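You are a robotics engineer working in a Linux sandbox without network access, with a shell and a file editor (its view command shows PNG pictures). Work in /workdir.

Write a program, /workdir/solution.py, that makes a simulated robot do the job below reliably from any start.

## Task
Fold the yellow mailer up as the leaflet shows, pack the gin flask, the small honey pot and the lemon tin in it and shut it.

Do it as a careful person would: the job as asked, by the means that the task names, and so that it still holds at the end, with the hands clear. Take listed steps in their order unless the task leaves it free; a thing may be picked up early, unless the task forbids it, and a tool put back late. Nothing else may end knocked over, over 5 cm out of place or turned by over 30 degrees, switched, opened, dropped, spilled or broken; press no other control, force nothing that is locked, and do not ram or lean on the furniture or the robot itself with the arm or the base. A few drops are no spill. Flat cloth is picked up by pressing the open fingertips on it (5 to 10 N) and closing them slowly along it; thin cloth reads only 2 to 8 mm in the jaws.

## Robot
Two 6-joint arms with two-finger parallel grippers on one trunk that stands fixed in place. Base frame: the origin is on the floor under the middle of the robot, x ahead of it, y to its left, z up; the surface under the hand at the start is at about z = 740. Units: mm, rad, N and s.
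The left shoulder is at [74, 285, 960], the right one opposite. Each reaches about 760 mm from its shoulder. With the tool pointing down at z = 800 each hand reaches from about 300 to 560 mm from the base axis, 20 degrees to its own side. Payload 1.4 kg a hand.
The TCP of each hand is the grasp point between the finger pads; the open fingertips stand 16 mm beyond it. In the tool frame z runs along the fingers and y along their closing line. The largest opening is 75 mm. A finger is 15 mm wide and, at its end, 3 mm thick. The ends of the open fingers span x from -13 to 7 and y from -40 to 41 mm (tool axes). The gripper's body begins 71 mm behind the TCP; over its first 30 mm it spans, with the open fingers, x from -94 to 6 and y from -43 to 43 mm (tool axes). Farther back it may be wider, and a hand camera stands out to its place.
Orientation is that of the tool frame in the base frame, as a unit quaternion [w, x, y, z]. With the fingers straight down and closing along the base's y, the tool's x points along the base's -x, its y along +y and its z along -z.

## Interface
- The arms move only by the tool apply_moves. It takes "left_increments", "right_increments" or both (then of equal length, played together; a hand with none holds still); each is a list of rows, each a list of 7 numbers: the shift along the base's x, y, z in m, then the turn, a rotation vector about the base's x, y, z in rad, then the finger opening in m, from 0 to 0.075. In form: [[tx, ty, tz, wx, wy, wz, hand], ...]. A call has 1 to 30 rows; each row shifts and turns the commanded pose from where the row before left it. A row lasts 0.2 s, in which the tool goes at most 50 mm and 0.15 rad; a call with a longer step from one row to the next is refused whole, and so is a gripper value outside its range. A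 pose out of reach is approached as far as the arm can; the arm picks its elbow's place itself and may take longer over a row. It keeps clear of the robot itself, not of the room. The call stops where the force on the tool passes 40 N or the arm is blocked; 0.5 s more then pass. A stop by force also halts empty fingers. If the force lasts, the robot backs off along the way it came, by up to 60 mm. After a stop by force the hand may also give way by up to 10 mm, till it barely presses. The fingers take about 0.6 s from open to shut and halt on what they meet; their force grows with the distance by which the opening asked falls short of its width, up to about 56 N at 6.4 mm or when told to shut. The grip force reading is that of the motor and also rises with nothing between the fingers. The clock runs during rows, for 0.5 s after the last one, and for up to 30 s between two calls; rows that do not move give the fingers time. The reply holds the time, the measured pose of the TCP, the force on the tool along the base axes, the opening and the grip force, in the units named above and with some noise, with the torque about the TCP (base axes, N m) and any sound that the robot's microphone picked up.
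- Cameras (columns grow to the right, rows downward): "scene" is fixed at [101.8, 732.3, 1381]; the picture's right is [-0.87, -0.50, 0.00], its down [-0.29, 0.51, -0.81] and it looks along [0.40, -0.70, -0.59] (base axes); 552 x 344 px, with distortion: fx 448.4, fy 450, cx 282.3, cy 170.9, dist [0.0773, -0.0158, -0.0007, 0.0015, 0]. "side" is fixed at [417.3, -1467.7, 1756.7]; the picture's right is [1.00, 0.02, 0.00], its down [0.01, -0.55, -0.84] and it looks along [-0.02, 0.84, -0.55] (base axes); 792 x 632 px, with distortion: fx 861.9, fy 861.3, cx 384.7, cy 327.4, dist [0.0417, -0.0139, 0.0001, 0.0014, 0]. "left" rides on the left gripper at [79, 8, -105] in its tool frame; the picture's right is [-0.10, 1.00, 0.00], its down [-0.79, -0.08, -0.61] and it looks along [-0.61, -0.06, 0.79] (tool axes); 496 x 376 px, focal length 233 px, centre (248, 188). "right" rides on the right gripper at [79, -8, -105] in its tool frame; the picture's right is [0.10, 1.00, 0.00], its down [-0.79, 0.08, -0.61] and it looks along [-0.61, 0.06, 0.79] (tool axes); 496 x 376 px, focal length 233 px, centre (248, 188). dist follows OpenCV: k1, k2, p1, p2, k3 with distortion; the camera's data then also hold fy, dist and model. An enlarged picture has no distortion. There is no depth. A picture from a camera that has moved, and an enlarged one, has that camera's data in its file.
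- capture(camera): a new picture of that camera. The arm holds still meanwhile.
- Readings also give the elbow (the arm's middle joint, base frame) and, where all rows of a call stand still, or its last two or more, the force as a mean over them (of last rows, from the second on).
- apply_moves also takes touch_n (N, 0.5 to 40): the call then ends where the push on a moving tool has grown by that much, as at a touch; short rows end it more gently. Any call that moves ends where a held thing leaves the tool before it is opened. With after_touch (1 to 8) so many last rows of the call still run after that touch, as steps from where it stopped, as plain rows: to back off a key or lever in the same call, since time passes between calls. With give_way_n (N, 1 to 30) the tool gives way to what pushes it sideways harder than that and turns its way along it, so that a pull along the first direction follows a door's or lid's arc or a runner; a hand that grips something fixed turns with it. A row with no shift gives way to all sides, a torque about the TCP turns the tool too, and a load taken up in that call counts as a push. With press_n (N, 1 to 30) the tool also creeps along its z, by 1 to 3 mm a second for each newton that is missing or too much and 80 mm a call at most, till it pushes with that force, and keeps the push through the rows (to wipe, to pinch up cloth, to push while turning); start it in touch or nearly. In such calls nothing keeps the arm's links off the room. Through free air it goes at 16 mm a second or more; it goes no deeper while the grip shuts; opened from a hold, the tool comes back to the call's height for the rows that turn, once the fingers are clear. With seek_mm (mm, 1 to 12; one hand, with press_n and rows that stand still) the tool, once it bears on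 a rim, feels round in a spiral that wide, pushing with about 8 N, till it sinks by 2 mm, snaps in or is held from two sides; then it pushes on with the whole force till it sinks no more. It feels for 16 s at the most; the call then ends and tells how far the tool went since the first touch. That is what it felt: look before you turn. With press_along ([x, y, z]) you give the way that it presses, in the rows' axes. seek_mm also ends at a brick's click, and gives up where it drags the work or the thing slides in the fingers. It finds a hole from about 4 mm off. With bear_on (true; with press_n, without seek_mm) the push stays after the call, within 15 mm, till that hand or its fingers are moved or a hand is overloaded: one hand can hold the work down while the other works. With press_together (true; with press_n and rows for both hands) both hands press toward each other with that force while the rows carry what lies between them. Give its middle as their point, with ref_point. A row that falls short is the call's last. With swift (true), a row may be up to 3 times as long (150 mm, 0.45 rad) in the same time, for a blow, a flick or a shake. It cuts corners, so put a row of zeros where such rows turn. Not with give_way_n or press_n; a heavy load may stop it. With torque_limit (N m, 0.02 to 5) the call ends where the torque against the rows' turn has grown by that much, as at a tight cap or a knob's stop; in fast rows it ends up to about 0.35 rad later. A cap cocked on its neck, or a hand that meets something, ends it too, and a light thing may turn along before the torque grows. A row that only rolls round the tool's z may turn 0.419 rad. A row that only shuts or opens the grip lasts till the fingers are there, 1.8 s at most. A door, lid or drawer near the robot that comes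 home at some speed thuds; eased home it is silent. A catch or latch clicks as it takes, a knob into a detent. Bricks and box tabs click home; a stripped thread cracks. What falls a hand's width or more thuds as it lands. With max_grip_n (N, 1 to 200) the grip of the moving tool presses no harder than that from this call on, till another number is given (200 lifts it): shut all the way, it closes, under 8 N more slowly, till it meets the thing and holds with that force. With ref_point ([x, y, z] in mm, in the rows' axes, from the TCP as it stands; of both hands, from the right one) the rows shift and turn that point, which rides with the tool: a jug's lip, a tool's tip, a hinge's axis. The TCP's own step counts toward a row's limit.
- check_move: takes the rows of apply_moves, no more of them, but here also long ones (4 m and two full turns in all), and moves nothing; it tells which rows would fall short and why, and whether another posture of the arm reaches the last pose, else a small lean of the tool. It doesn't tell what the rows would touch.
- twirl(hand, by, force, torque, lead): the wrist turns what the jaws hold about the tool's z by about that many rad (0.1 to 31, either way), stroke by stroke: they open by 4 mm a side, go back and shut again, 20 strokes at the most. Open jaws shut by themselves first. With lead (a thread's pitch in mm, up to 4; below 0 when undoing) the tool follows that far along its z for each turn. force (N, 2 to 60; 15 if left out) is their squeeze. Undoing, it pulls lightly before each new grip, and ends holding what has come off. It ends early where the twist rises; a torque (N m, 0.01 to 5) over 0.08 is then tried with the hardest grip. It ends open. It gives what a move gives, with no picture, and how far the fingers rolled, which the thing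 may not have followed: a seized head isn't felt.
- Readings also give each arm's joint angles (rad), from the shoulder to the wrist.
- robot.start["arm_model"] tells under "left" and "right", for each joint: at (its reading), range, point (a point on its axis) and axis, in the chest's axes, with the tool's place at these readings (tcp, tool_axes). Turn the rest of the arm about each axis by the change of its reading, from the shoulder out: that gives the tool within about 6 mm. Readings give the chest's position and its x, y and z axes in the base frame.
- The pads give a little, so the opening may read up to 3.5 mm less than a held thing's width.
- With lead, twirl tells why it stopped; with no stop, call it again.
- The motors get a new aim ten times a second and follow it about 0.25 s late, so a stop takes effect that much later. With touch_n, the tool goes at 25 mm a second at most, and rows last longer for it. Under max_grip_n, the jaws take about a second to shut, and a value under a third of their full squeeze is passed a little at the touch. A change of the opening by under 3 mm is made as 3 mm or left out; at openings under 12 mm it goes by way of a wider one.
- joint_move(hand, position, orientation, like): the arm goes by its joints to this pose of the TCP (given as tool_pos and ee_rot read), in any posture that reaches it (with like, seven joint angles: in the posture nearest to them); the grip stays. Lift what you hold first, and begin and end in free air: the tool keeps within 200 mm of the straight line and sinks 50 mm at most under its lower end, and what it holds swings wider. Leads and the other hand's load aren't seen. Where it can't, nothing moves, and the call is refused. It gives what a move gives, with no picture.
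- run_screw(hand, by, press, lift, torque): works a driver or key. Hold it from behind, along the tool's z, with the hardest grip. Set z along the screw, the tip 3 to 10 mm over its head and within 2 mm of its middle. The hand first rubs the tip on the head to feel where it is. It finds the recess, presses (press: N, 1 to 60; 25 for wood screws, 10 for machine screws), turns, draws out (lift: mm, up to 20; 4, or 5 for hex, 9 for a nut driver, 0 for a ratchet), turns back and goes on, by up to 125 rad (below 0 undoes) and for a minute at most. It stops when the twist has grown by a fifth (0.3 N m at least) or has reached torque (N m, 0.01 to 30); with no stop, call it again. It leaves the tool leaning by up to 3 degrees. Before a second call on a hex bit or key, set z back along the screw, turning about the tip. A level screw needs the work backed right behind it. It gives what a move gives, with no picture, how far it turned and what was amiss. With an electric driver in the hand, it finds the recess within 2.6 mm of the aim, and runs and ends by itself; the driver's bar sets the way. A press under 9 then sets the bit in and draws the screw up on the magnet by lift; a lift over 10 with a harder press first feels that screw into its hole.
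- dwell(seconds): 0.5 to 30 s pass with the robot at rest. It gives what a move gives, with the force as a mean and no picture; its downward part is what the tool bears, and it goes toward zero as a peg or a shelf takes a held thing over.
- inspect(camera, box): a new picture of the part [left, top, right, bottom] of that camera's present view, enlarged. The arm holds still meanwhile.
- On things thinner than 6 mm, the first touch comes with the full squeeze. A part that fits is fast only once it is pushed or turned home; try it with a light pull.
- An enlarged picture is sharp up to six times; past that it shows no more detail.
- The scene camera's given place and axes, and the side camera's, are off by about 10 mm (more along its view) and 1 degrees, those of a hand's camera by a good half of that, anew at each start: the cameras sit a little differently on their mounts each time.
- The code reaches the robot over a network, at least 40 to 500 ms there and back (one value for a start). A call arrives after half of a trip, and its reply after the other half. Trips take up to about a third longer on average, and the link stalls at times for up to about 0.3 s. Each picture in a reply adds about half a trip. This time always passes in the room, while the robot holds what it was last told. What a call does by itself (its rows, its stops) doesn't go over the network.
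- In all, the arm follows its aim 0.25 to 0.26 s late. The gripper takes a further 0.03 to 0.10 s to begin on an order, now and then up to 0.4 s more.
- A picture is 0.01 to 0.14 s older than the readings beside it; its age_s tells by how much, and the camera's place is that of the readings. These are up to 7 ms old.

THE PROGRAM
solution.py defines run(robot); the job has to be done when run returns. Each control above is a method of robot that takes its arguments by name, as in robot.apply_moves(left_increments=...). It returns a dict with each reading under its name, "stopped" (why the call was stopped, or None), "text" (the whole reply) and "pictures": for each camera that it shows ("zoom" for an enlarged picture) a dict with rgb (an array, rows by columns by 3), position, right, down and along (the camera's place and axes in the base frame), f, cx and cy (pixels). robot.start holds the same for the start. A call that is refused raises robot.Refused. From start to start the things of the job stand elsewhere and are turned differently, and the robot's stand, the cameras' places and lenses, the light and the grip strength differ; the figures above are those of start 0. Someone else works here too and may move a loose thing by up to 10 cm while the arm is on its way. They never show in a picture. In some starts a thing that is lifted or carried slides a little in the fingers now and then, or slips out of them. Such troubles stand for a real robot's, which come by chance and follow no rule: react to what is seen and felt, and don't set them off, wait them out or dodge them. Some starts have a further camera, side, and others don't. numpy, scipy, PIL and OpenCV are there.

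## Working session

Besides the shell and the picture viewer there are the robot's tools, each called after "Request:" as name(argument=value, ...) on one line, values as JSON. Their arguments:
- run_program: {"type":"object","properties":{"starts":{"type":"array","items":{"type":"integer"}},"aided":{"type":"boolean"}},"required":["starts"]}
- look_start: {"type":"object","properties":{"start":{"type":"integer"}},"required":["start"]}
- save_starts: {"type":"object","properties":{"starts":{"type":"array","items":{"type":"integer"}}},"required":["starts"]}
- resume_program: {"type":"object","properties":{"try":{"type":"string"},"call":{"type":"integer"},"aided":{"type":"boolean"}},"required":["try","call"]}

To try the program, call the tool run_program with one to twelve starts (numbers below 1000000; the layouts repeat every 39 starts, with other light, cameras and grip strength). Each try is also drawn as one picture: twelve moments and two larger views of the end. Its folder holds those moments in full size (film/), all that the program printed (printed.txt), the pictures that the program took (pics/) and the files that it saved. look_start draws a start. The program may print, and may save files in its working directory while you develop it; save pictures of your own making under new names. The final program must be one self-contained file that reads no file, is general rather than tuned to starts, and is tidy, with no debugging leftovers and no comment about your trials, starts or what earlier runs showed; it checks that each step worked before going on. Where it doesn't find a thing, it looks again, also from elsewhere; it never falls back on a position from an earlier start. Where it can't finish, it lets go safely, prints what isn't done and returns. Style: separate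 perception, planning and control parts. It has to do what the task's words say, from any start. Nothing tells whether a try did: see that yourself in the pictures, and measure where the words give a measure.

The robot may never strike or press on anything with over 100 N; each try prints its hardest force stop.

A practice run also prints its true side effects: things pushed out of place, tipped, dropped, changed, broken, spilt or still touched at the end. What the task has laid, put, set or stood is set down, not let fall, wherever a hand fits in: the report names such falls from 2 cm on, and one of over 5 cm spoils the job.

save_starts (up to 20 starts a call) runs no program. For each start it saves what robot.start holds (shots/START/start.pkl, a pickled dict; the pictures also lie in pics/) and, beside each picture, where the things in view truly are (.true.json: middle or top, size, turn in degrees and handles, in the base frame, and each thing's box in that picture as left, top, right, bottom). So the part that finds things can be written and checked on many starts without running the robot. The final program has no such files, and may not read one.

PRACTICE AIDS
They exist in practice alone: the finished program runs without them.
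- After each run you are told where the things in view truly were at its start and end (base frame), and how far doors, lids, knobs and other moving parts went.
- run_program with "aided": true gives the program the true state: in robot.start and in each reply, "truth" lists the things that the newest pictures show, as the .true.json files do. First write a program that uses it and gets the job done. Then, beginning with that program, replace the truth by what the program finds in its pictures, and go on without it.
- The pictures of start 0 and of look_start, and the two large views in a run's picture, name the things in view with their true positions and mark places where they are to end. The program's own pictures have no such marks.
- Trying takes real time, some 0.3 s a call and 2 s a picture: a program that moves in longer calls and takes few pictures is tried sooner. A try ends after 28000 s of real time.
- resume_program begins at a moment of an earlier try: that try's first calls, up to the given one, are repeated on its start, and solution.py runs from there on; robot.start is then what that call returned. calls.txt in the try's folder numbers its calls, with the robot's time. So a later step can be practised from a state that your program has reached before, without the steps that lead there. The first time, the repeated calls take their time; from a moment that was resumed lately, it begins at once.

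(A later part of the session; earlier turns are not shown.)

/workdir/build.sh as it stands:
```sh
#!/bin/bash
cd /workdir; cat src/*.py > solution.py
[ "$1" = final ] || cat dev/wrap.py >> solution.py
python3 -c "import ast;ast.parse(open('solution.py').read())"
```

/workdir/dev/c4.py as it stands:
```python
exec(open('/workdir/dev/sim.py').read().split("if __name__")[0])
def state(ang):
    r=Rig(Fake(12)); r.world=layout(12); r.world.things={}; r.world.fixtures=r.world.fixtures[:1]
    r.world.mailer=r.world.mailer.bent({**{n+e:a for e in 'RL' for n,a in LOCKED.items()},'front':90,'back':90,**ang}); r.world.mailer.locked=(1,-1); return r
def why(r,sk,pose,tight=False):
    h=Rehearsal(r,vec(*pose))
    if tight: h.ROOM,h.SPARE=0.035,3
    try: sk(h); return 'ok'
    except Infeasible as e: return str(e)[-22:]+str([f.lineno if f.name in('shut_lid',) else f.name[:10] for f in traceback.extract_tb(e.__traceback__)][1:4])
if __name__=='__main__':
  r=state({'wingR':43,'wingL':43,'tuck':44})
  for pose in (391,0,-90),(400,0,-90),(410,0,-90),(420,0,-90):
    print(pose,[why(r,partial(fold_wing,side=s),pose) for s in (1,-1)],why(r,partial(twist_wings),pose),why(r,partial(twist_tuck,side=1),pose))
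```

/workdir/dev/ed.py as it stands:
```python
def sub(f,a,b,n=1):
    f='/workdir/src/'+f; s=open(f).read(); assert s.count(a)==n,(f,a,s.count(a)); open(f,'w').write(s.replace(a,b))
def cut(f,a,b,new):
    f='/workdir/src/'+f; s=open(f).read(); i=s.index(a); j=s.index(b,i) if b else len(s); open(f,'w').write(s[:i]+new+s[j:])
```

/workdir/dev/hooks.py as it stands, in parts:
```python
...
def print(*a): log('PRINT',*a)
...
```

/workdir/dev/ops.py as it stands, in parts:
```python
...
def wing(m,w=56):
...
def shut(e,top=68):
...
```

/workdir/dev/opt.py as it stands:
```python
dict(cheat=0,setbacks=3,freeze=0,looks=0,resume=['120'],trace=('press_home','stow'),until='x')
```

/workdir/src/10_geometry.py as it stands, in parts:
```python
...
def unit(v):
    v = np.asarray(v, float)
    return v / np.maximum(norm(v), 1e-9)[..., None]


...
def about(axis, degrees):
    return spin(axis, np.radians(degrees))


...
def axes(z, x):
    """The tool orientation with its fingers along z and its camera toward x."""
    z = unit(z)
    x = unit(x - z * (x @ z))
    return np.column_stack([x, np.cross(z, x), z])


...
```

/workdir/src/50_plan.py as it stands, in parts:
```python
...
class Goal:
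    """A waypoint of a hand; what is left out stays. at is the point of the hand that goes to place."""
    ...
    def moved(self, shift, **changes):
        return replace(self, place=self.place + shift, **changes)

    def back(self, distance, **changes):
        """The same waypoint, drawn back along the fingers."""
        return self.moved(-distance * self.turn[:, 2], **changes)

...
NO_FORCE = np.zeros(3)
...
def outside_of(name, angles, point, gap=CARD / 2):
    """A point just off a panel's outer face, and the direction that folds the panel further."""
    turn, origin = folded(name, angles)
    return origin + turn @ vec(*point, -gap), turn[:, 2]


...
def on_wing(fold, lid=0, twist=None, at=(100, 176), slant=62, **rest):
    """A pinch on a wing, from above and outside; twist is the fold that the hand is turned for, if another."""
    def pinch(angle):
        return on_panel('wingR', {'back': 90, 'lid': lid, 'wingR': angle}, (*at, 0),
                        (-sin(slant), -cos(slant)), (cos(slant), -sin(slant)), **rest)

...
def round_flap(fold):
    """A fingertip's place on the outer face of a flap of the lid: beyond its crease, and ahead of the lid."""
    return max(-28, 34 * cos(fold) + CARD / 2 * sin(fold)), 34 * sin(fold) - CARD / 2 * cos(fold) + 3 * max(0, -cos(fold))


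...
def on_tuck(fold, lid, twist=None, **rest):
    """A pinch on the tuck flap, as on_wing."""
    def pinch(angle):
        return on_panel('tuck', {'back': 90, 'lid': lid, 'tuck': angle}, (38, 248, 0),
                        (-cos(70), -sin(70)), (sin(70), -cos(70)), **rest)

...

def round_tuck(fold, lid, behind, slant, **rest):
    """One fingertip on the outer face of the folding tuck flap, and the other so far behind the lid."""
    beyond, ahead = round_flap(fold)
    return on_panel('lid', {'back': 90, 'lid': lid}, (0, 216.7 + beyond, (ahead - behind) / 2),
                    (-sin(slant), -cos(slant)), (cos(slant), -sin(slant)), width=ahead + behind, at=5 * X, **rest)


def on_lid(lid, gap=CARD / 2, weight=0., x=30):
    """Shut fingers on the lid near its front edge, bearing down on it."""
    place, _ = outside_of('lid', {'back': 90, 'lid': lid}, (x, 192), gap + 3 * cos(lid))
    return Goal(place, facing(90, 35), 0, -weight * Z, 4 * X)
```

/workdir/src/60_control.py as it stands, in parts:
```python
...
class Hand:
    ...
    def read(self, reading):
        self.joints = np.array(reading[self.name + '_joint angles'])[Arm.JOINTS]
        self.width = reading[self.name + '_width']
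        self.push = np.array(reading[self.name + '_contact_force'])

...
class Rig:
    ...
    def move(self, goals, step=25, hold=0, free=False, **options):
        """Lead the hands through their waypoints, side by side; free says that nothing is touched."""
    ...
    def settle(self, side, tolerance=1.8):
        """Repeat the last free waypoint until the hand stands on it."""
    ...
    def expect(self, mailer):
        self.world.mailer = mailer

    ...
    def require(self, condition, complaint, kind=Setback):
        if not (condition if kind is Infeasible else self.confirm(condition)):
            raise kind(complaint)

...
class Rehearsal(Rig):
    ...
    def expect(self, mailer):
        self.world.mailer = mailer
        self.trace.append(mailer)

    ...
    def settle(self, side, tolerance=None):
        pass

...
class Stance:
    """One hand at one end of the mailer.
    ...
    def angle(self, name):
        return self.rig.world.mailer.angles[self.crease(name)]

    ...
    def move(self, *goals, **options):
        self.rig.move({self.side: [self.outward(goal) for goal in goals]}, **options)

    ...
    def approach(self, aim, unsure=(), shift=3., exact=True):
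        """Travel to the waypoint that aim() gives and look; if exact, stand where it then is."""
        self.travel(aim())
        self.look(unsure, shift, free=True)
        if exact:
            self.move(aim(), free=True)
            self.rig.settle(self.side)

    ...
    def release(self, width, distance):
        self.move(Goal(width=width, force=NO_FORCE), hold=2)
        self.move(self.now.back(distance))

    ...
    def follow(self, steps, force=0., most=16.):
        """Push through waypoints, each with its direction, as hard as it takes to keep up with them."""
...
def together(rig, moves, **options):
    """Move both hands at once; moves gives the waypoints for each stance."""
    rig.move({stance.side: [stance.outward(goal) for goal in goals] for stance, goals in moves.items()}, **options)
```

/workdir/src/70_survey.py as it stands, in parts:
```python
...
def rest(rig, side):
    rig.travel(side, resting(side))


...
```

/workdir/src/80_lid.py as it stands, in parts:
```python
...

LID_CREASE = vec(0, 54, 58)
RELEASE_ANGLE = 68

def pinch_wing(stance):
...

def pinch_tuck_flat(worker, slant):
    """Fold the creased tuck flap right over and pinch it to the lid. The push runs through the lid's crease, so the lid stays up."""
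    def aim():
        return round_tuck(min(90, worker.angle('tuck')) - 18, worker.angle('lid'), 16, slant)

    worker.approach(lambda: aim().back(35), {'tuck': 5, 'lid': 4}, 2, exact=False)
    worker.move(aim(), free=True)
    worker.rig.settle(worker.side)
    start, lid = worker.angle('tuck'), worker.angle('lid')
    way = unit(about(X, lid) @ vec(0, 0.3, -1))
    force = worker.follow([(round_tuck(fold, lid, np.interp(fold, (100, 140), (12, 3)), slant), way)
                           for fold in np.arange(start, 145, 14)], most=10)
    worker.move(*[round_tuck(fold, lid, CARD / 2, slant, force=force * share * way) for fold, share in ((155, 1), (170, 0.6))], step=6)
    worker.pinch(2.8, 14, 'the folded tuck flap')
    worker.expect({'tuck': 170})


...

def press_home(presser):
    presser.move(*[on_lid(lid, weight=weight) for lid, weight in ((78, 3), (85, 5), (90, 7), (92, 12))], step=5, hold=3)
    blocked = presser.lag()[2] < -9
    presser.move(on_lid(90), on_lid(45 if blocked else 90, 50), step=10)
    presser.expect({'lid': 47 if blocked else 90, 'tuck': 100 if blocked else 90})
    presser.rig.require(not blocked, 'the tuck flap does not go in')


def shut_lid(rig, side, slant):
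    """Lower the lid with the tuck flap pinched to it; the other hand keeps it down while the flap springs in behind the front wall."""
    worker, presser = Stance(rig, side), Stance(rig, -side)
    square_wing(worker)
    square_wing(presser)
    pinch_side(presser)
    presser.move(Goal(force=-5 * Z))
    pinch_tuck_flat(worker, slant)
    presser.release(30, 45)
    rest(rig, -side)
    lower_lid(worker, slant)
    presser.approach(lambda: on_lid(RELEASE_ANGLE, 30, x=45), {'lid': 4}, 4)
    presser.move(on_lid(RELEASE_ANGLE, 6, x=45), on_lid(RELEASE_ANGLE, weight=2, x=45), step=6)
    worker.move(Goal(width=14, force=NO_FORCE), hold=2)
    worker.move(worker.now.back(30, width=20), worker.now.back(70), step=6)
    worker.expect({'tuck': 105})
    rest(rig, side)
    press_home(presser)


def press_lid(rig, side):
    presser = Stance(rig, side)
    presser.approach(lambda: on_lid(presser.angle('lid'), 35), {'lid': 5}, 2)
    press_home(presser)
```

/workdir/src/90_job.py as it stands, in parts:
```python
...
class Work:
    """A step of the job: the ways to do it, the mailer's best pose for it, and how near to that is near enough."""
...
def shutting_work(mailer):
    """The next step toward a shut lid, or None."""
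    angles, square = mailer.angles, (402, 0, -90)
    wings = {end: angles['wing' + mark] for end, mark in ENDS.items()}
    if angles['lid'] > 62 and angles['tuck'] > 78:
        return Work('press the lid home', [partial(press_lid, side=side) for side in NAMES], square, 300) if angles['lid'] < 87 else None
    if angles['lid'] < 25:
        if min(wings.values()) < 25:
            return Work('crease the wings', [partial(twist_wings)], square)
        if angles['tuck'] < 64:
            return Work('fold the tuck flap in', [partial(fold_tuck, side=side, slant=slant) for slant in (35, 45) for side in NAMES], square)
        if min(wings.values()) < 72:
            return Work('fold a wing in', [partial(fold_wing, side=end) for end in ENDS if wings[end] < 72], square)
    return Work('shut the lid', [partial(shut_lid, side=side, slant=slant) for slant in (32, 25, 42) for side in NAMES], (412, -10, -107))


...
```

```bash
cd /workdir; cp -r src src_121; cat dev/ed.py; sed -n 1,116p src/10_geometry.py | grep -n "^def \|^[A-Z_, ]* =" ; cat src/70_survey.py src/42_track.py
```

```text
def sub(f,a,b,n=1):
    f='/workdir/src/'+f; s=open(f).read(); assert s.count(a)==n,(f,a,s.count(a)); open(f,'w').write(s.replace(a,b))
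def cut(f,a,b,new):
    f='/workdir/src/'+f; s=open(f).read(); i=s.index(a); j=s.index(b,i) if b else len(s); open(f,'w').write(s[:i]+new+s[j:])
21:TABLE = 740.0
22:X, Y, Z = np.eye(3)
23:RIGHT, LEFT = 1, -1
24:NAMES = {RIGHT: 'right', LEFT: 'left'}
35:def vec(*values):
39:def norm(v):
43:def unit(v):
48:def sin(degrees):
52:def cos(degrees):
56:def bearing(x, y):
60:def wrap(degrees):
64:def spin(axis, radians):
72:def about(axis, degrees):
76:def rotation_of(vector):
80:def vector_of(rotation):
84:def axes(z, x):
91:def tool(yaw=0, pitch=0, roll=0):
96:def between(keys, counts):

# ======================================================================================
# Skills: looking round
# ======================================================================================

def rest(rig, side):
    rig.travel(side, resting(side))


def sweep_counter(rig, yaw=0):
    """Views that together cover the whole counter."""
    views = []
    for side in (LEFT, RIGHT):
        for place, pitch in (((290, 250, 930), -14), ((340, 270, 1000), 26)):
            with contextlib.suppress(Infeasible):
                rig.travel(side, Goal(vec(*place) * [1, -side, 1], tool(side * yaw, pitch), OPEN))
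                views.append(rig.view(side))
    return views


def circle_blank(rig, side):
    """Views of the flat blank from postures as unlike each other as can be."""
    arm, views = ARMS[side], []
    places, turns = viewpoints(arm, rig.world.mailer.centre, attitudes(side, 0, 15), (230, 300))
    q, room = arm.solve(places, turns)
    clear = (places + turns @ arm.camera[0])[:, 0] > TRUNK.half[0] - 40
    q = q[(room > 0.12) & clear & (rig.router(side, OPEN).gaps(q) > 30)]
    stops = [rig.hands[side].q]
    for _ in range(7 * bool(len(q))):
        stops.append(q[norm(q[:, None] - stops).min(1).argmax()])
    del stops[0]
    while stops:
        stop = stops.pop(int(norm(stops - rig.hands[side].q).argmin()))
        with contextlib.suppress(Infeasible):
            rig.travel(side, Goal(*arm.pose(stop), (OPEN, 40)[len(views) % 2]))
            views.append(rig.view(side))
    rest(rig, side)
    return views


def survey(rig):
    """Find the blank, calibrate both arms on it, and find all else on the counter."""
    world = rig.world
    world.fixtures = [leaflet_block(410, -60, 0, 900), Block('unseen', vec(500, 0, TABLE), vec(400, 900, 50))]
    first = [rig.view(side, rig.robot.start['pictures'][name]) for side, name in NAMES.items()]
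    for yaw in (0, 20, -20):
        wide, first = first + sweep_counter(rig, yaw), []
        world.mailer, _ = search_mailer(Mailer(400, 0, 0), wide, (220, 260, 180))
        mailer = calibrate(world.mailer, wide + circle_blank(rig, LEFT) + circle_blank(rig, RIGHT))
        if mailer:
            break
    rig.require(mailer, 'the flat mailer was not found')
    for hand in rig.hands.values():
        hand.rebase(OPEN)
    world.mailer, world.counter = mailer, find_counter(wide)
    leaflet = find_leaflet(mailer, wide) or find_leaflet(mailer, sweep_counter(rig, -20))
    world.fixtures = [Block('wall', vec(world.counter[1] + 100, 0, TABLE), vec(100, 1000, 600))] + [leaflet] * bool(leaflet)
    world.things = find_things(SIZES, wide, world)
    seek_things(rig)


def seek_things(rig):
    """Look all over the counter for the things whose place is not known."""
    world = rig.world
    for yaw in (0, 25, -25):
        if any(name not in world.things for name in world.unpacked()):
            world.things = find_things(world.unpacked(), sweep_counter(rig, yaw), world)


def step_back(rig, side):
    """Bring a hand to its own side of the mailer, where it sees all of it."""
    arm, centre = ARMS[side], rig.world.mailer.centre
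    places, turns = viewpoints(arm, centre + 20 * Z, attitudes(side, 62, 25), (400, 440))
    q, room = arm.solve(places, turns)
    aside = (side * (centre[1] - places[:, 1]) > 130) & ((places + turns @ arm.camera[0])[:, 0] > TRUNK.half[0] - 30)
    for k in np.flatnonzero((room > 0.1) & aside & (rig.router(side, OPEN).gaps(q) > 30))[:4]:
        with contextlib.suppress(Infeasible):
            return rig.travel(side, Goal(places[k], turns[k], OPEN))
    rest(rig, side)


def take_stock(rig):
    """Step back with both hands and see how the mailer and the things stand."""
    world = rig.world
    try:
        step_back(rig, RIGHT)
        step_back(rig, LEFT)
    except Infeasible:
        step_back(rig, LEFT)
        step_back(rig, RIGHT)
    views = [rig.view(side) for side in NAMES]
    for view in views:
        view.discount(world.solids(mailer=False))
    fit = reconstruct(world.mailer, views)
    world.mailer = fit.mailer
    colours = [Colours(view, world) for view in views]
    for name, thing in list(world.things.items()):
        if any(c.misses(thing) for c in colours) and max(c.match(thing)[0] for c in colours) < 0.4:
            del world.things[name]
    seek_things(rig)


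# ======================================================================================
# Perception: following the mailer as it is folded
# ======================================================================================

def doubts(mailer, shift=3., crease=3.):
    """How far the pose and the folded creases may be from where they are thought to be."""
    raised, held = mailer.angles['back'] > 20, mailer.held()
    creases = {name: crease if abs(angle) > 3 else crease / 3 for name, angle in mailer.angles.items()
               if name not in held and (abs(angle) > 3 or raised and 'lid' in lineage(name))}
    return dict(x=shift, y=shift, yaw=shift / 2, **creases)


def explained(mailer, options, views):
    """For each set of crease angles, how much yellow (mm2) it explains, less the rest that it would cover."""
    moved = np.array([any(name in lineage(panel) for name in options[0]) for panel in PANELS])
    shapes = [list(itertools.compress(mailer.bent(option).outlines(), moved)) for option in options]
    still = list(itertools.compress(mailer.outlines(), ~moved))
    total = np.zeros(len(options))
    for view in views:
        evidence = view.evidence * (1 - view.silhouette(still)) * (view.depth(mailer.centre) / view.focal) ** 2
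        total += [evidence[view.silhouette(shape) > 0].sum() for shape in shapes]
    return total


def rethink(mailer, views):
    """Refold, crease by crease, whatever the views clearly show to stand otherwise."""
    def best(options):
        changes = np.array([max(abs(angle - mailer.angles[name]) for name, angle in option.items()) for option in options])
        return mailer.bent(options[np.argmax(explained(mailer, options, views) - np.minimum(15 * changes, 150) - 2 * changes)])

    for name in CREASES:
        if name.startswith('outer') and name not in mailer.held():
            chain = [name, 'top' + name[-1], 'inner' + name[-1]]
            shapes = [[mailer.angles[link] for link in chain], (0, 0, 0), (0, 16, 0), (45, 45, 0), (50, 55, 57), (90, 81, 99)]
            mailer = best([dict(zip(chain, shape)) for shape in shapes])
        if name not in mailer.held():
            most = 110 if 'ear' in name or 'wing' in name or name == 'tuck' else 95
            mailer = best([{name: angle} for angle in (mailer.angles[name], *range(0, most + 1, 9))])
    return mailer.bent(mailer.held())


def reconstruct(mailer, views):
    """The mailer's pose and all its creases, from views of the whole of it; gives the fit."""
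    fit = Fit(mailer, doubts(mailer, 7, 7), views, wobble=2)
    if fit.quality < 0.55:
        moved, _ = search_mailer(mailer, views, (130, 130, 45))
        fit = max(fit, Fit(moved, doubts(moved, 7, 7), views, wobble=2), key=lambda each: each.found)
    for _ in range(2):
        refolded = rethink(fit.mailer, views)
        if refolded.angles == fit.mailer.angles:
            break
        fit = Fit(refolded, doubts(refolded, 4, 5), views, wobble=2)
    return fit
```

```bash
cd /workdir; cat src/30_mailer.py; sed -n 8,75p src/10_geometry.py
```

```text
# ======================================================================================
# Models: the mailer and the things that go in it
# ======================================================================================

CARD = 3.0
ENDS = {RIGHT: 'R', LEFT: 'L'}
LOCKED = {'outer': 90, 'top': 81, 'inner': 99, 'front ear': 90, 'back ear': 90}


def mailer_panels():
    """Each panel of the flat blank: parent, point and axis of its crease, and outline.

    The mailer's frame lies in the middle of its base, x toward the right wall, y toward the lid.
    """
    def whole(half):
        return half + [(-x, y) for x, y in half[::-1]]

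    ear = [(90, 57.4), (136, 57.4), (139, 60.8), (139, 93), (114.5, 108), (90, 109.3)]
    wing = [(82, 114), (92, 117), (102.5, 125.3), (129.6, 158.3), (129.6, 192.7), (82, 209.6)]
    tuck = [(76.6, 216.7), (76.6, 249), (75, 256.5), (70.7, 263), (64.2, 267.3), (56.6, 268.8)]
    panels = {
        'base': (None, (0, 0), (1, 0), whole([(93.3, -54), (93.3, 54)])),
        'front': ('base', (0, -54), (-1, 0), whole([(90, -54), (90, -111.2), (10.5, -111.2), (7.4, -103.8), (1, -100.7)])),
        'back': ('base', (0, 54), (1, 0), whole([(90, 54), (90, 112)])),
        'lid': ('back', (0, 112), (1, 0), whole([(82, 112), (82, 216.7)])),
        'tuck': ('lid', (0, 216.7), (1, 0), whole(tuck))}
    for side, end in ENDS.items():
        for name, parent, crease, outline in (
                ('front ear', 'front', 90, [(x, -y) for x, y in ear]),
                ('back ear', 'back', 90, ear),
                ('outer', 'base', 93.3, [(93.3, -55.2), (151.3, -55.2), (151.3, 55.2), (93.3, 55.2)]),
                ('top', 'outer' + end, 151.3, [(151.3, -51.2), (158.2, -51), (158.2, 51), (151.3, 51.2)]),
                ('inner', 'top' + end, 158.2, [(158.2, -51), (213, -48.3), (213, 48.3), (158.2, 51)]),
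                ('wing', 'lid', 82, wing)):
            panels[name + end] = (parent, (side * crease, 0), (0, -side), [(side * x, y) for x, y in outline])
    return {name: (parent, vec(*point, 0), vec(*axis, 0), np.array([(x, y, 0.) for x, y in outline]))
            for name, (parent, point, axis, outline) in panels.items()}


PANELS = mailer_panels()
CREASES = list(PANELS)[1:]
EARS = [name for name in CREASES if 'ear' in name]


def panel_grid(outline):
    """Points spread evenly over a panel."""
    cells = itertools.product(*(np.arange(a + 6, b, 22) for a, b in zip(outline.min(0)[:2], outline.max(0)[:2])))
    return np.array([(*cell, 0) for cell in cells if cv2.pointPolygonTest(outline[:, :2].astype('f4'), cell, False) > 0])


GRIDS = {name: panel_grid(panel[3]) for name, panel in PANELS.items()}


def lineage(name):
    """The panel and all that it hangs on, down to the base."""
    return [] if name == 'base' else [name] + lineage(PANELS[name][0])


def folded(name, angles):
    """Axes and origin, in the mailer's frame, of a panel's flat coordinates at these crease angles."""
    parent, point, axis, _ = PANELS[name]
    if parent is None:
        return np.eye(3), np.zeros(3)
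    turn, origin = folded(parent, angles)
    fold = about(axis, angles.get(name, 0))
    return turn @ fold, origin + turn @ (point - fold @ point)


@dataclass
class Mailer:
    """Where the mailer lies, how far each crease is folded, and at which ends the side wall has clicked home."""
    x: float
    y: float
    yaw: float
    angles: dict = field(default_factory=lambda: dict.fromkeys(CREASES, 0.))
    locked: tuple = ()

    @property
    def centre(self):
        return vec(self.x, self.y, TABLE + CARD / 2)

    @property
    def turn(self):
        return about(Z, self.yaw)

    @property
    def pose(self):
        return vec(self.x, self.y, self.yaw)

    def at(self, x, y, yaw):
        return replace(self, x=x, y=y, yaw=yaw, angles=dict(self.angles))

    def bent(self, angles):
        return replace(self, angles={**self.angles, **angles})

    def held(self):
        """The creases that no longer change, and their angles: those that the locked sides hold, and folded wings."""
        held = {name + ENDS[end]: angle for end in self.locked for name, angle in LOCKED.items()}
        if len(self.locked) == 2:
            held.update({'wing' + mark: 92 for mark in ENDS.values() if self.angles['wing' + mark] > 72}, front=89.5, back=89.5)
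        return held

    def local(self, points):
        return (points - self.centre) @ self.turn

    def frames(self):
        """Axes and origin of every panel's flat coordinates in the base frame."""
        frames = {'base': (self.turn, self.centre)}
        for name in CREASES:
            parent, point, axis, _ = PANELS[name]
            turn, origin = frames[parent]
            fold = about(axis, self.angles[name])
            frames[name] = turn @ fold, origin + turn @ (point - fold @ point)
        return frames

    def outlines(self):
        return [PANELS[name][3] @ turn.T + origin for name, (turn, origin) in self.frames().items()]

    def grid(self):
        return np.vstack([GRIDS[name] @ turn.T + origin for name, (turn, origin) in self.frames().items()])

    def rim(self):
        """Points round all panels, for keeping the card clear of other things."""
        return np.vstack([np.vstack([o, (o + np.roll(o, 1, 0)) / 2]) for o in self.outlines()] + [self.grid()])

    def blocks(self):
        blocks = []
        for name, (turn, origin) in self.frames().items():
            low, high = PANELS[name][3].min(0), PANELS[name][3].max(0)
            blocks.append(Block(name, origin + turn @ (low + high) / 2, (high - low + CARD * Z) / 2, turn))
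        return blocks


SIZES = {'flask': vec(108, 54, 23), 'pot': vec(41, 41, 33), 'tin': vec(52, 52, 19)}


@dataclass
class Thing:
    """One of the things to pack, by the middle of its foot; the flask's cap points along its yaw."""
    name: str
    x: float
    y: float
    yaw: float = 0.
    floor: float = TABLE

    @property
    def foot(self):
        return vec(self.x, self.y, self.floor)

    @property
    def size(self):
        return SIZES[self.name]

    def block(self):
        return Block(self.name, self.foot + self.size[2] / 2 * Z, self.size / 2, about(Z, self.yaw))


def leaflet_block(x, y, yaw, width=420):
    """The leaning leaflet and its prop, by the corner on the counter at the robot's right."""
    turn = about(Z, yaw) @ about(Y, 36)
    half = vec(70, width / 2, 165)
    return Block('leaflet', vec(x, y, TABLE) + turn @ half, half, turn)

import copy
import itertools
from dataclasses import dataclass, field, replace
from functools import partial

import cv2
import numpy as np
from scipy.spatial.transform import Rotation

# ======================================================================================
# Models: geometry
# ======================================================================================

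TABLE = 740.0
X, Y, Z = np.eye(3)
RIGHT, LEFT = 1, -1
NAMES = {RIGHT: 'right', LEFT: 'left'}


class Setback(Exception):
    """A step did not go as planned; the job looks again and carries on from what it finds."""


class Infeasible(Setback):
    """A move is out of reach or would hit something."""


def vec(*values):
    return np.array(values, float)


def norm(v):
    return np.linalg.norm(v, axis=-1)


def unit(v):
    v = np.asarray(v, float)
    return v / np.maximum(norm(v), 1e-9)[..., None]


def sin(degrees):
    return np.sin(np.radians(degrees))


def cos(degrees):
    return np.cos(np.radians(degrees))


def bearing(x, y):
    return np.degrees(np.arctan2(y, x))


def wrap(degrees):
    return (degrees + 180) % 360 - 180


def spin(axis, radians):
    """Rotation matrices about a unit axis, one for each angle."""
    x, y, z = axis
    k = np.array([[0, -z, y], [z, 0, -x], [-y, x, 0]], float)
    angle = np.asarray(radians, float)[..., None, None]
    return np.eye(3) + np.sin(angle) * k + (1 - np.cos(angle)) * (k @ k)


def about(axis, degrees):
    return spin(axis, np.radians(degrees))
```

```bash
cd /workdir; cat > /tmp/e.py <<'E'
exec(open('/workdir/dev/ed.py').read())
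cut('50_plan.py','def round_tuck(','def on_lid(','''def behind_lid(lid, along, gap, slant, tilt, width, **rest):
    """The rear fingertip just off the lid's outer face; the fingers slant toward its middle and tilt away from its plane."""
    angles = {'back': 90, 'lid': lid}
    attitude = about(X, lid + 90 - tilt) @ axes(vec(-sin(slant), -cos(slant), 0), vec(cos(slant), -sin(slant), 0))
    return Goal(outside_of('lid', angles, (0, along), gap)[0], attitude, width, at=(5, -width / 2, 0), **rest)


def round_tuck(fold, lid, behind, slant, tilt, **rest):
    """One fingertip on the outer face of the folding tuck flap, and the other so far behind the lid."""
    beyond, ahead = round_flap(fold)
    width = (ahead + behind) / cos(tilt)
    return behind_lid(lid, 216.7 + beyond - width * sin(tilt), behind, slant, tilt, width, **rest)


''')
cut('80_lid.py','def pinch_tuck_flat(','def press_home(','''def twist_tuck(rig, side):
    """Crease the tuck flap, while the other hand steadies the lid by a wing."""
    worker, holder = Stance(rig, side), Stance(rig, -side)
    pinch_wing(holder)

    def aim():
        return on_tuck(worker.angle('tuck'), worker.angle('lid'), max(22, worker.angle('tuck')), width=50)

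    worker.approach(lambda: aim().moved((0, -8, 35)), shift=2)
    worker.move(aim(), step=12)
    worker.pinch(0.8, 5.5, 'the tuck flap')
    keys = (45, -3), (70, -8), (96, -14), (78, -7), (60, 0)
    together(rig, {worker: [on_tuck(*key) for key in keys], holder: [on_wing(holder.angle('wing'), lid) for _, lid in keys]}, step=8)
    worker.release(50, 45)
    worker.expect({'tuck': 44, 'lid': 0})
    holder.release(26, 45)


def pinch_wing_square(stance):
    """Set a wing square: farther out it lands on the side wall, farther in the tuck flap lands on it."""
    def aim():
        return on_wing(90, stance.angle('lid'), at=(104, 160), slant=76, width=36)

    stance.approach(lambda: aim().back(55))
    stance.move(aim(), step=12)
    stance.pinch(0.8, 5.5, 'a wing')


def grip_tuck(worker, slant, tilt):
    """Fold the tuck flap past square and hold it so against the lid.

    Creased any further, it would not spring against the front wall, and it is that which keeps the lid shut.
    """
    def aim():
        return round_tuck(min(90, worker.angle('tuck')) - 18, worker.angle('lid'), 16, slant, 0)

    worker.approach(lambda: aim().back(35), {'tuck': 5, 'lid': 4}, 2, exact=False)
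    worker.move(aim(), free=True)
    worker.rig.settle(worker.side)
    start, lid = worker.angle('tuck'), worker.angle('lid')
    way = unit(about(X, lid) @ vec(0, 0.3, -1))
    force = worker.follow([(round_tuck(fold, lid, np.interp(fold, (90, 120), (12, 5)), slant, np.interp(fold, (70, 120), (0, tilt))), way)
                           for fold in np.linspace(start, TUCK_HELD - 8, 7)], most=10)
    worker.move(round_tuck(TUCK_HELD, lid, CARD / 2, slant, tilt, force=0.7 * force * way), step=4, hold=2)
    worker.expect({'tuck': TUCK_HELD})


def lower_lid(worker, slant, tilt):
    """Swing the lid down in stages, until the held tuck flap is behind the front wall."""
    start = worker.angle('lid')
    stages = [start] + [lid for lid in (20, 34, 46, 57) if lid > start + 5] + [RELEASE_ANGLE]
    for begin, end in zip(stages, stages[1:]):
        worker.move(*[round_tuck(TUCK_HELD, lid, CARD / 2, slant, np.interp(lid, (start, start + 20), (tilt, 26)),
                                 force=about(X, lid) @ vec(0, -1.5, -np.interp(lid, (20, 55), (4, 0))))
                      for lid in np.linspace(begin, end, 4)[1:]], step=6, hold=1)
        worker.expect({'lid': end})
        worker.rig.require(worker.lag()[2] > -12, 'a wing caught on a side wall')


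def tuck_in(worker, slant):
    """Keep the lid down with the rear finger while the front one lets the tuck flap go, and press the lid home."""
    for keys in (((70, 35, 42, 2), (71, 45, 50, 2), (72, 55, 58, 2)), ((78, 66, 60, 3), (85, 76, 60, 4)), ((90, 84, 60, 6), (92, 86, 60, 10))):
        worker.move(*[behind_lid(lid, 184, CARD / 2, slant, tilt, width, force=-weight * Z) for lid, tilt, width, weight in keys], step=5, hold=2)
    worker.move(behind_lid(90, 184, CARD / 2, slant, 86, 60, force=NO_FORCE), behind_lid(90, 184, 50, slant, 86, 60), step=10)
    worker.expect({'lid': 90, 'tuck': 90})


''')
cut('80_lid.py','def shut_lid(','def press_lid(','''def shut_lid(rig, side, slant, tilt):
    """Set the wings square, take the lid with the tuck flap folded in, and lower it home."""
    worker, holder = Stance(rig, side), Stance(rig, -side)
    pinch_wing_square(worker)
    worker.release(20, 55)
    pinch_wing_square(holder)
    grip_tuck(worker, slant, tilt)
    holder.release(20, 55)
    rest(rig, -side)
    lower_lid(worker, slant, tilt)
    tuck_in(worker, slant)


''')
sub('80_lid.py','''LID_CREASE = vec(0, 54, 58)
RELEASE_ANGLE = 68''','''TUCK_HELD, RELEASE_ANGLE = 126, 68''')
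sub('90_job.py','''        if angles['tuck'] < 64:
            return Work('fold the tuck flap in', [partial(fold_tuck, side=side, slant=slant) for slant in (35, 45) for side in NAMES], square)''','''        if angles['tuck'] < 30:
            return Work('crease the tuck flap', [partial(twist_tuck, side=side) for side in NAMES], square)''')
sub('90_job.py','''[partial(shut_lid, side=side, slant=slant) for slant in (32, 25, 42) for side in NAMES], (412, -10, -107))''','''[partial(shut_lid, side=side, slant=slant, tilt=tilt) for tilt in (14, 7) for slant in (32, 42) for side in NAMES], square)''')
E
python3 /tmp/e.py; ./build.sh; cat > dev/c5.py <<'E'
exec(open('/workdir/dev/c4.py').read().split("if __name__=='__main__':\n  r=")[0])
r=state({'wingR':92,'wingL':92,'tuck':44})
for pose in (390,0,-90),(402,0,-90),(420,0,-90),(412,-10,-107),(400,0,-100):
  print(pose)
  for slant in 20,32,45: print('  ',slant,[why(r,partial(shut_lid,side=1,slant=slant,tilt=t),pose) for t in (0,10,20)])
E
python3 dev/c5.py
```

```text
(390, 0, -90)
   20 ["ight hand cannot reach[2407, 'grip_tuck', 'approach']", "ight hand cannot reach[2407, 'grip_tuck', 'approach']", "ight hand cannot reach[2407, 'grip_tuck', 'approach']"]
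   32 ['ok', 'ok', 'ok']
   45 ['ok', 'ok', 'ok']
(402, 0, -90)
   20 ["ight hand cannot reach[2407, 'grip_tuck', 'approach']", "ight hand cannot reach[2407, 'grip_tuck', 'approach']", "ight hand cannot reach[2407, 'grip_tuck', 'approach']"]
   32 ['ok', 'ok', "ight hand cannot reach[2407, 'grip_tuck', 'follow']"]
   45 ['ok', 'ok', 'ok']
(420, 0, -90)
   20 ["ight hand cannot reach[2407, 'grip_tuck', 'approach']", "ight hand cannot reach[2407, 'grip_tuck', 'approach']", "ight hand cannot reach[2407, 'grip_tuck', 'approach']"]
   32 ['ok', 'ok', "ight hand cannot reach[2407, 'grip_tuck', 'follow']"]
   45 ['ok', 'ok', 'ok']
(412, -10, -107)
   20 ['ok', 'ok', "ight hand cannot reach[2407, 'grip_tuck', 'follow']"]
   32 ['ok', 'ok', 'ok']
   45 ['ok', 'ok', 'ok']
(400, 0, -100)
   20 ['ok', 'ok', "ight hand cannot reach[2407, 'grip_tuck', 'follow']"]
   32 ['ok', 'ok', 'ok']
   45 ['ok', 'ok', 'ok']
```

```bash
cd /workdir; echo "dict(cheat=0,setbacks=1,freeze=1,looks=0,resume=['121'],trace=('grip_tuck','lower_lid','tuck_in'),until='x')" > dev/opt.py
```

```text
(no output)
```

Request:
resume_program(try="121_start3", call=608, aided=true)

```text
start 3: the program ran to its end; ended at 3359 s after 742 calls; force stops 0; side effects: none; picture: runs/123_start3/film.png
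truly, at the start (base frame, mm): yellow mailer middle [313.0, -54.0, 741.0], turned -86.0 degrees; gin flask middle [350.0, 309.0, 751.0], turned -67.0 degrees; yellow mailer inside top [317.0, -54.0, 743.0], turned -86.0 degrees; small honey pot middle [252.0, -378.0, 756.0], turned 10.0 degrees; lemon tin middle [386.0, -423.0, 749.0], turned 128.0 degrees; yellow mailer left outer wall middle [305.0, 68.0, 741.0], turned to -0.0 degrees (shut 90.0, open 0.0); yellow mailer left front ear middle [224.0, 54.0, 741.0], turned to -0.0 degrees (shut 90.0, open 0.0); yellow mailer front wall middle [230.0, -60.0, 741.0], turned to 0.0 degrees (shut 90.0, open 0.0); yellow mailer left wall top middle [303.0, 100.0, 741.0], turned to 0.0 degrees (shut 90.0, open 0.0); yellow mailer left back ear middle [387.0, 64.0, 741.0], turned to 0.0 degrees (shut 90.0, open 0.0); yellow mailer back wall middle [396.0, -49.0, 741.0], turned to -0.0 degrees (shut 90.0, open 0.0); yellow mailer left inner wall middle [301.0, 132.0, 741.0], turned to 0.0 degrees (shut 90.0, open 0.0); yellow mailer right front ear middle [239.0, -173.0, 741.0], turned to -0.0 degrees (shut 90.0, open 0.0); yellow mailer right outer wall middle [321.0, -177.0, 741.0], turned to -0.0 degrees (shut 90.0, open 0.0); yellow mailer right inner wall middle [325.0, -241.0, 741.0], turned to 0.0 degrees (shut 90.0, open 0.0); yellow mailer right wall top middle [323.0, -209.0, 741.0], turned to 0.0 degrees (shut 90.0, open 0.0)
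truly, at the end (base frame, mm): yellow mailer middle [418.0, -6.0, 741.0], turned -90.0 degrees; lemon tin middle [399.0, -41.0, 752.0], turned 113.0 degrees; yellow mailer lid middle [418.0, -6.0, 797.0], turned to 91.4 degrees (shut 90.0, open 0.0); yellow mailer right wall top middle [418.0, -96.0, 800.0], turned to 81.6 degrees (shut 90.0, open 0.0); yellow mailer tuck flap middle [367.0, -6.0, 770.0], turned to 88.2 degrees (shut 90.0, open 0.0); yellow mailer front wall middle [364.0, -6.0, 770.0], turned to 89.4 degrees (shut 90.0, open 0.0); yellow mailer right lid wing middle [419.0, -88.0, 776.0], turned to 89.0 degrees (shut 90.0, open 0.0); yellow mailer right inner wall middle [418.0, -92.0, 772.0], turned to 97.6 degrees (shut 90.0, open 0.0); yellow mailer right outer wall middle [418.0, -99.0, 771.0], turned to 89.6 degrees (shut 90.0, open 0.0); yellow mailer back wall middle [471.0, -5.0, 771.0], turned to 91.0 degrees (shut 90.0, open 0.0); yellow mailer left wall top middle [418.0, 85.0, 800.0], turned to 81.8 degrees (shut 90.0, open 0.0); yellow mailer left lid wing middle [419.0, 76.0, 776.0], turned to 91.1 degrees (shut 90.0, open 0.0); yellow mailer left inner wall middle [418.0, 81.0, 772.0], turned to 97.5 degrees (shut 90.0, open 0.0); yellow mailer left outer wall middle [418.0, 88.0, 771.0], turned to 89.6 degrees (shut 90.0, open 0.0); box leaflet middle [575.0, 301.0, 873.0], turned -102.0 degrees
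truly, parts that move: yellow mailer left outer wall turns from 90 (shut) to 0 (open) degrees: -0 at the start, -0 to 90.3 on the way, 89.6 at the end; yellow mailer left front ear turns from 90 (shut) to 0 (open) degrees: -0 at the start, -0 to 89.8 on the way, 89.5 at the end; yellow mailer front wall turns from 90 (shut) to 0 (open) degrees: 0 at the start, 0 to 89.8 on the way, 89.4 at the end; yellow mailer left wall top turns from 90 (shut) to 0 (open) degrees: 0 at the start, 0 to 81.8 on the way, 81.8 at the end; yellow mailer left back ear turns from 90 (shut) to 0 (open) degrees: 0 at the start, 0 to 89.5 on the way, 89.5 at the end; yellow mailer back wall turns from 90 (shut) to 0 (open) degrees: -0 at the start, -0 to 91.3 on the way, 91 at the end; yellow mailer left inner wall turns from 90 (shut) to 0 (open) degrees: 0 at the start, 0 to 99.6 on the way, 97.5 at the end; yellow mailer right front ear turns from 90 (shut) to 0 (open) degrees: -0 at the start, -0 to 89.6 on the way, 89.5 at the end
```

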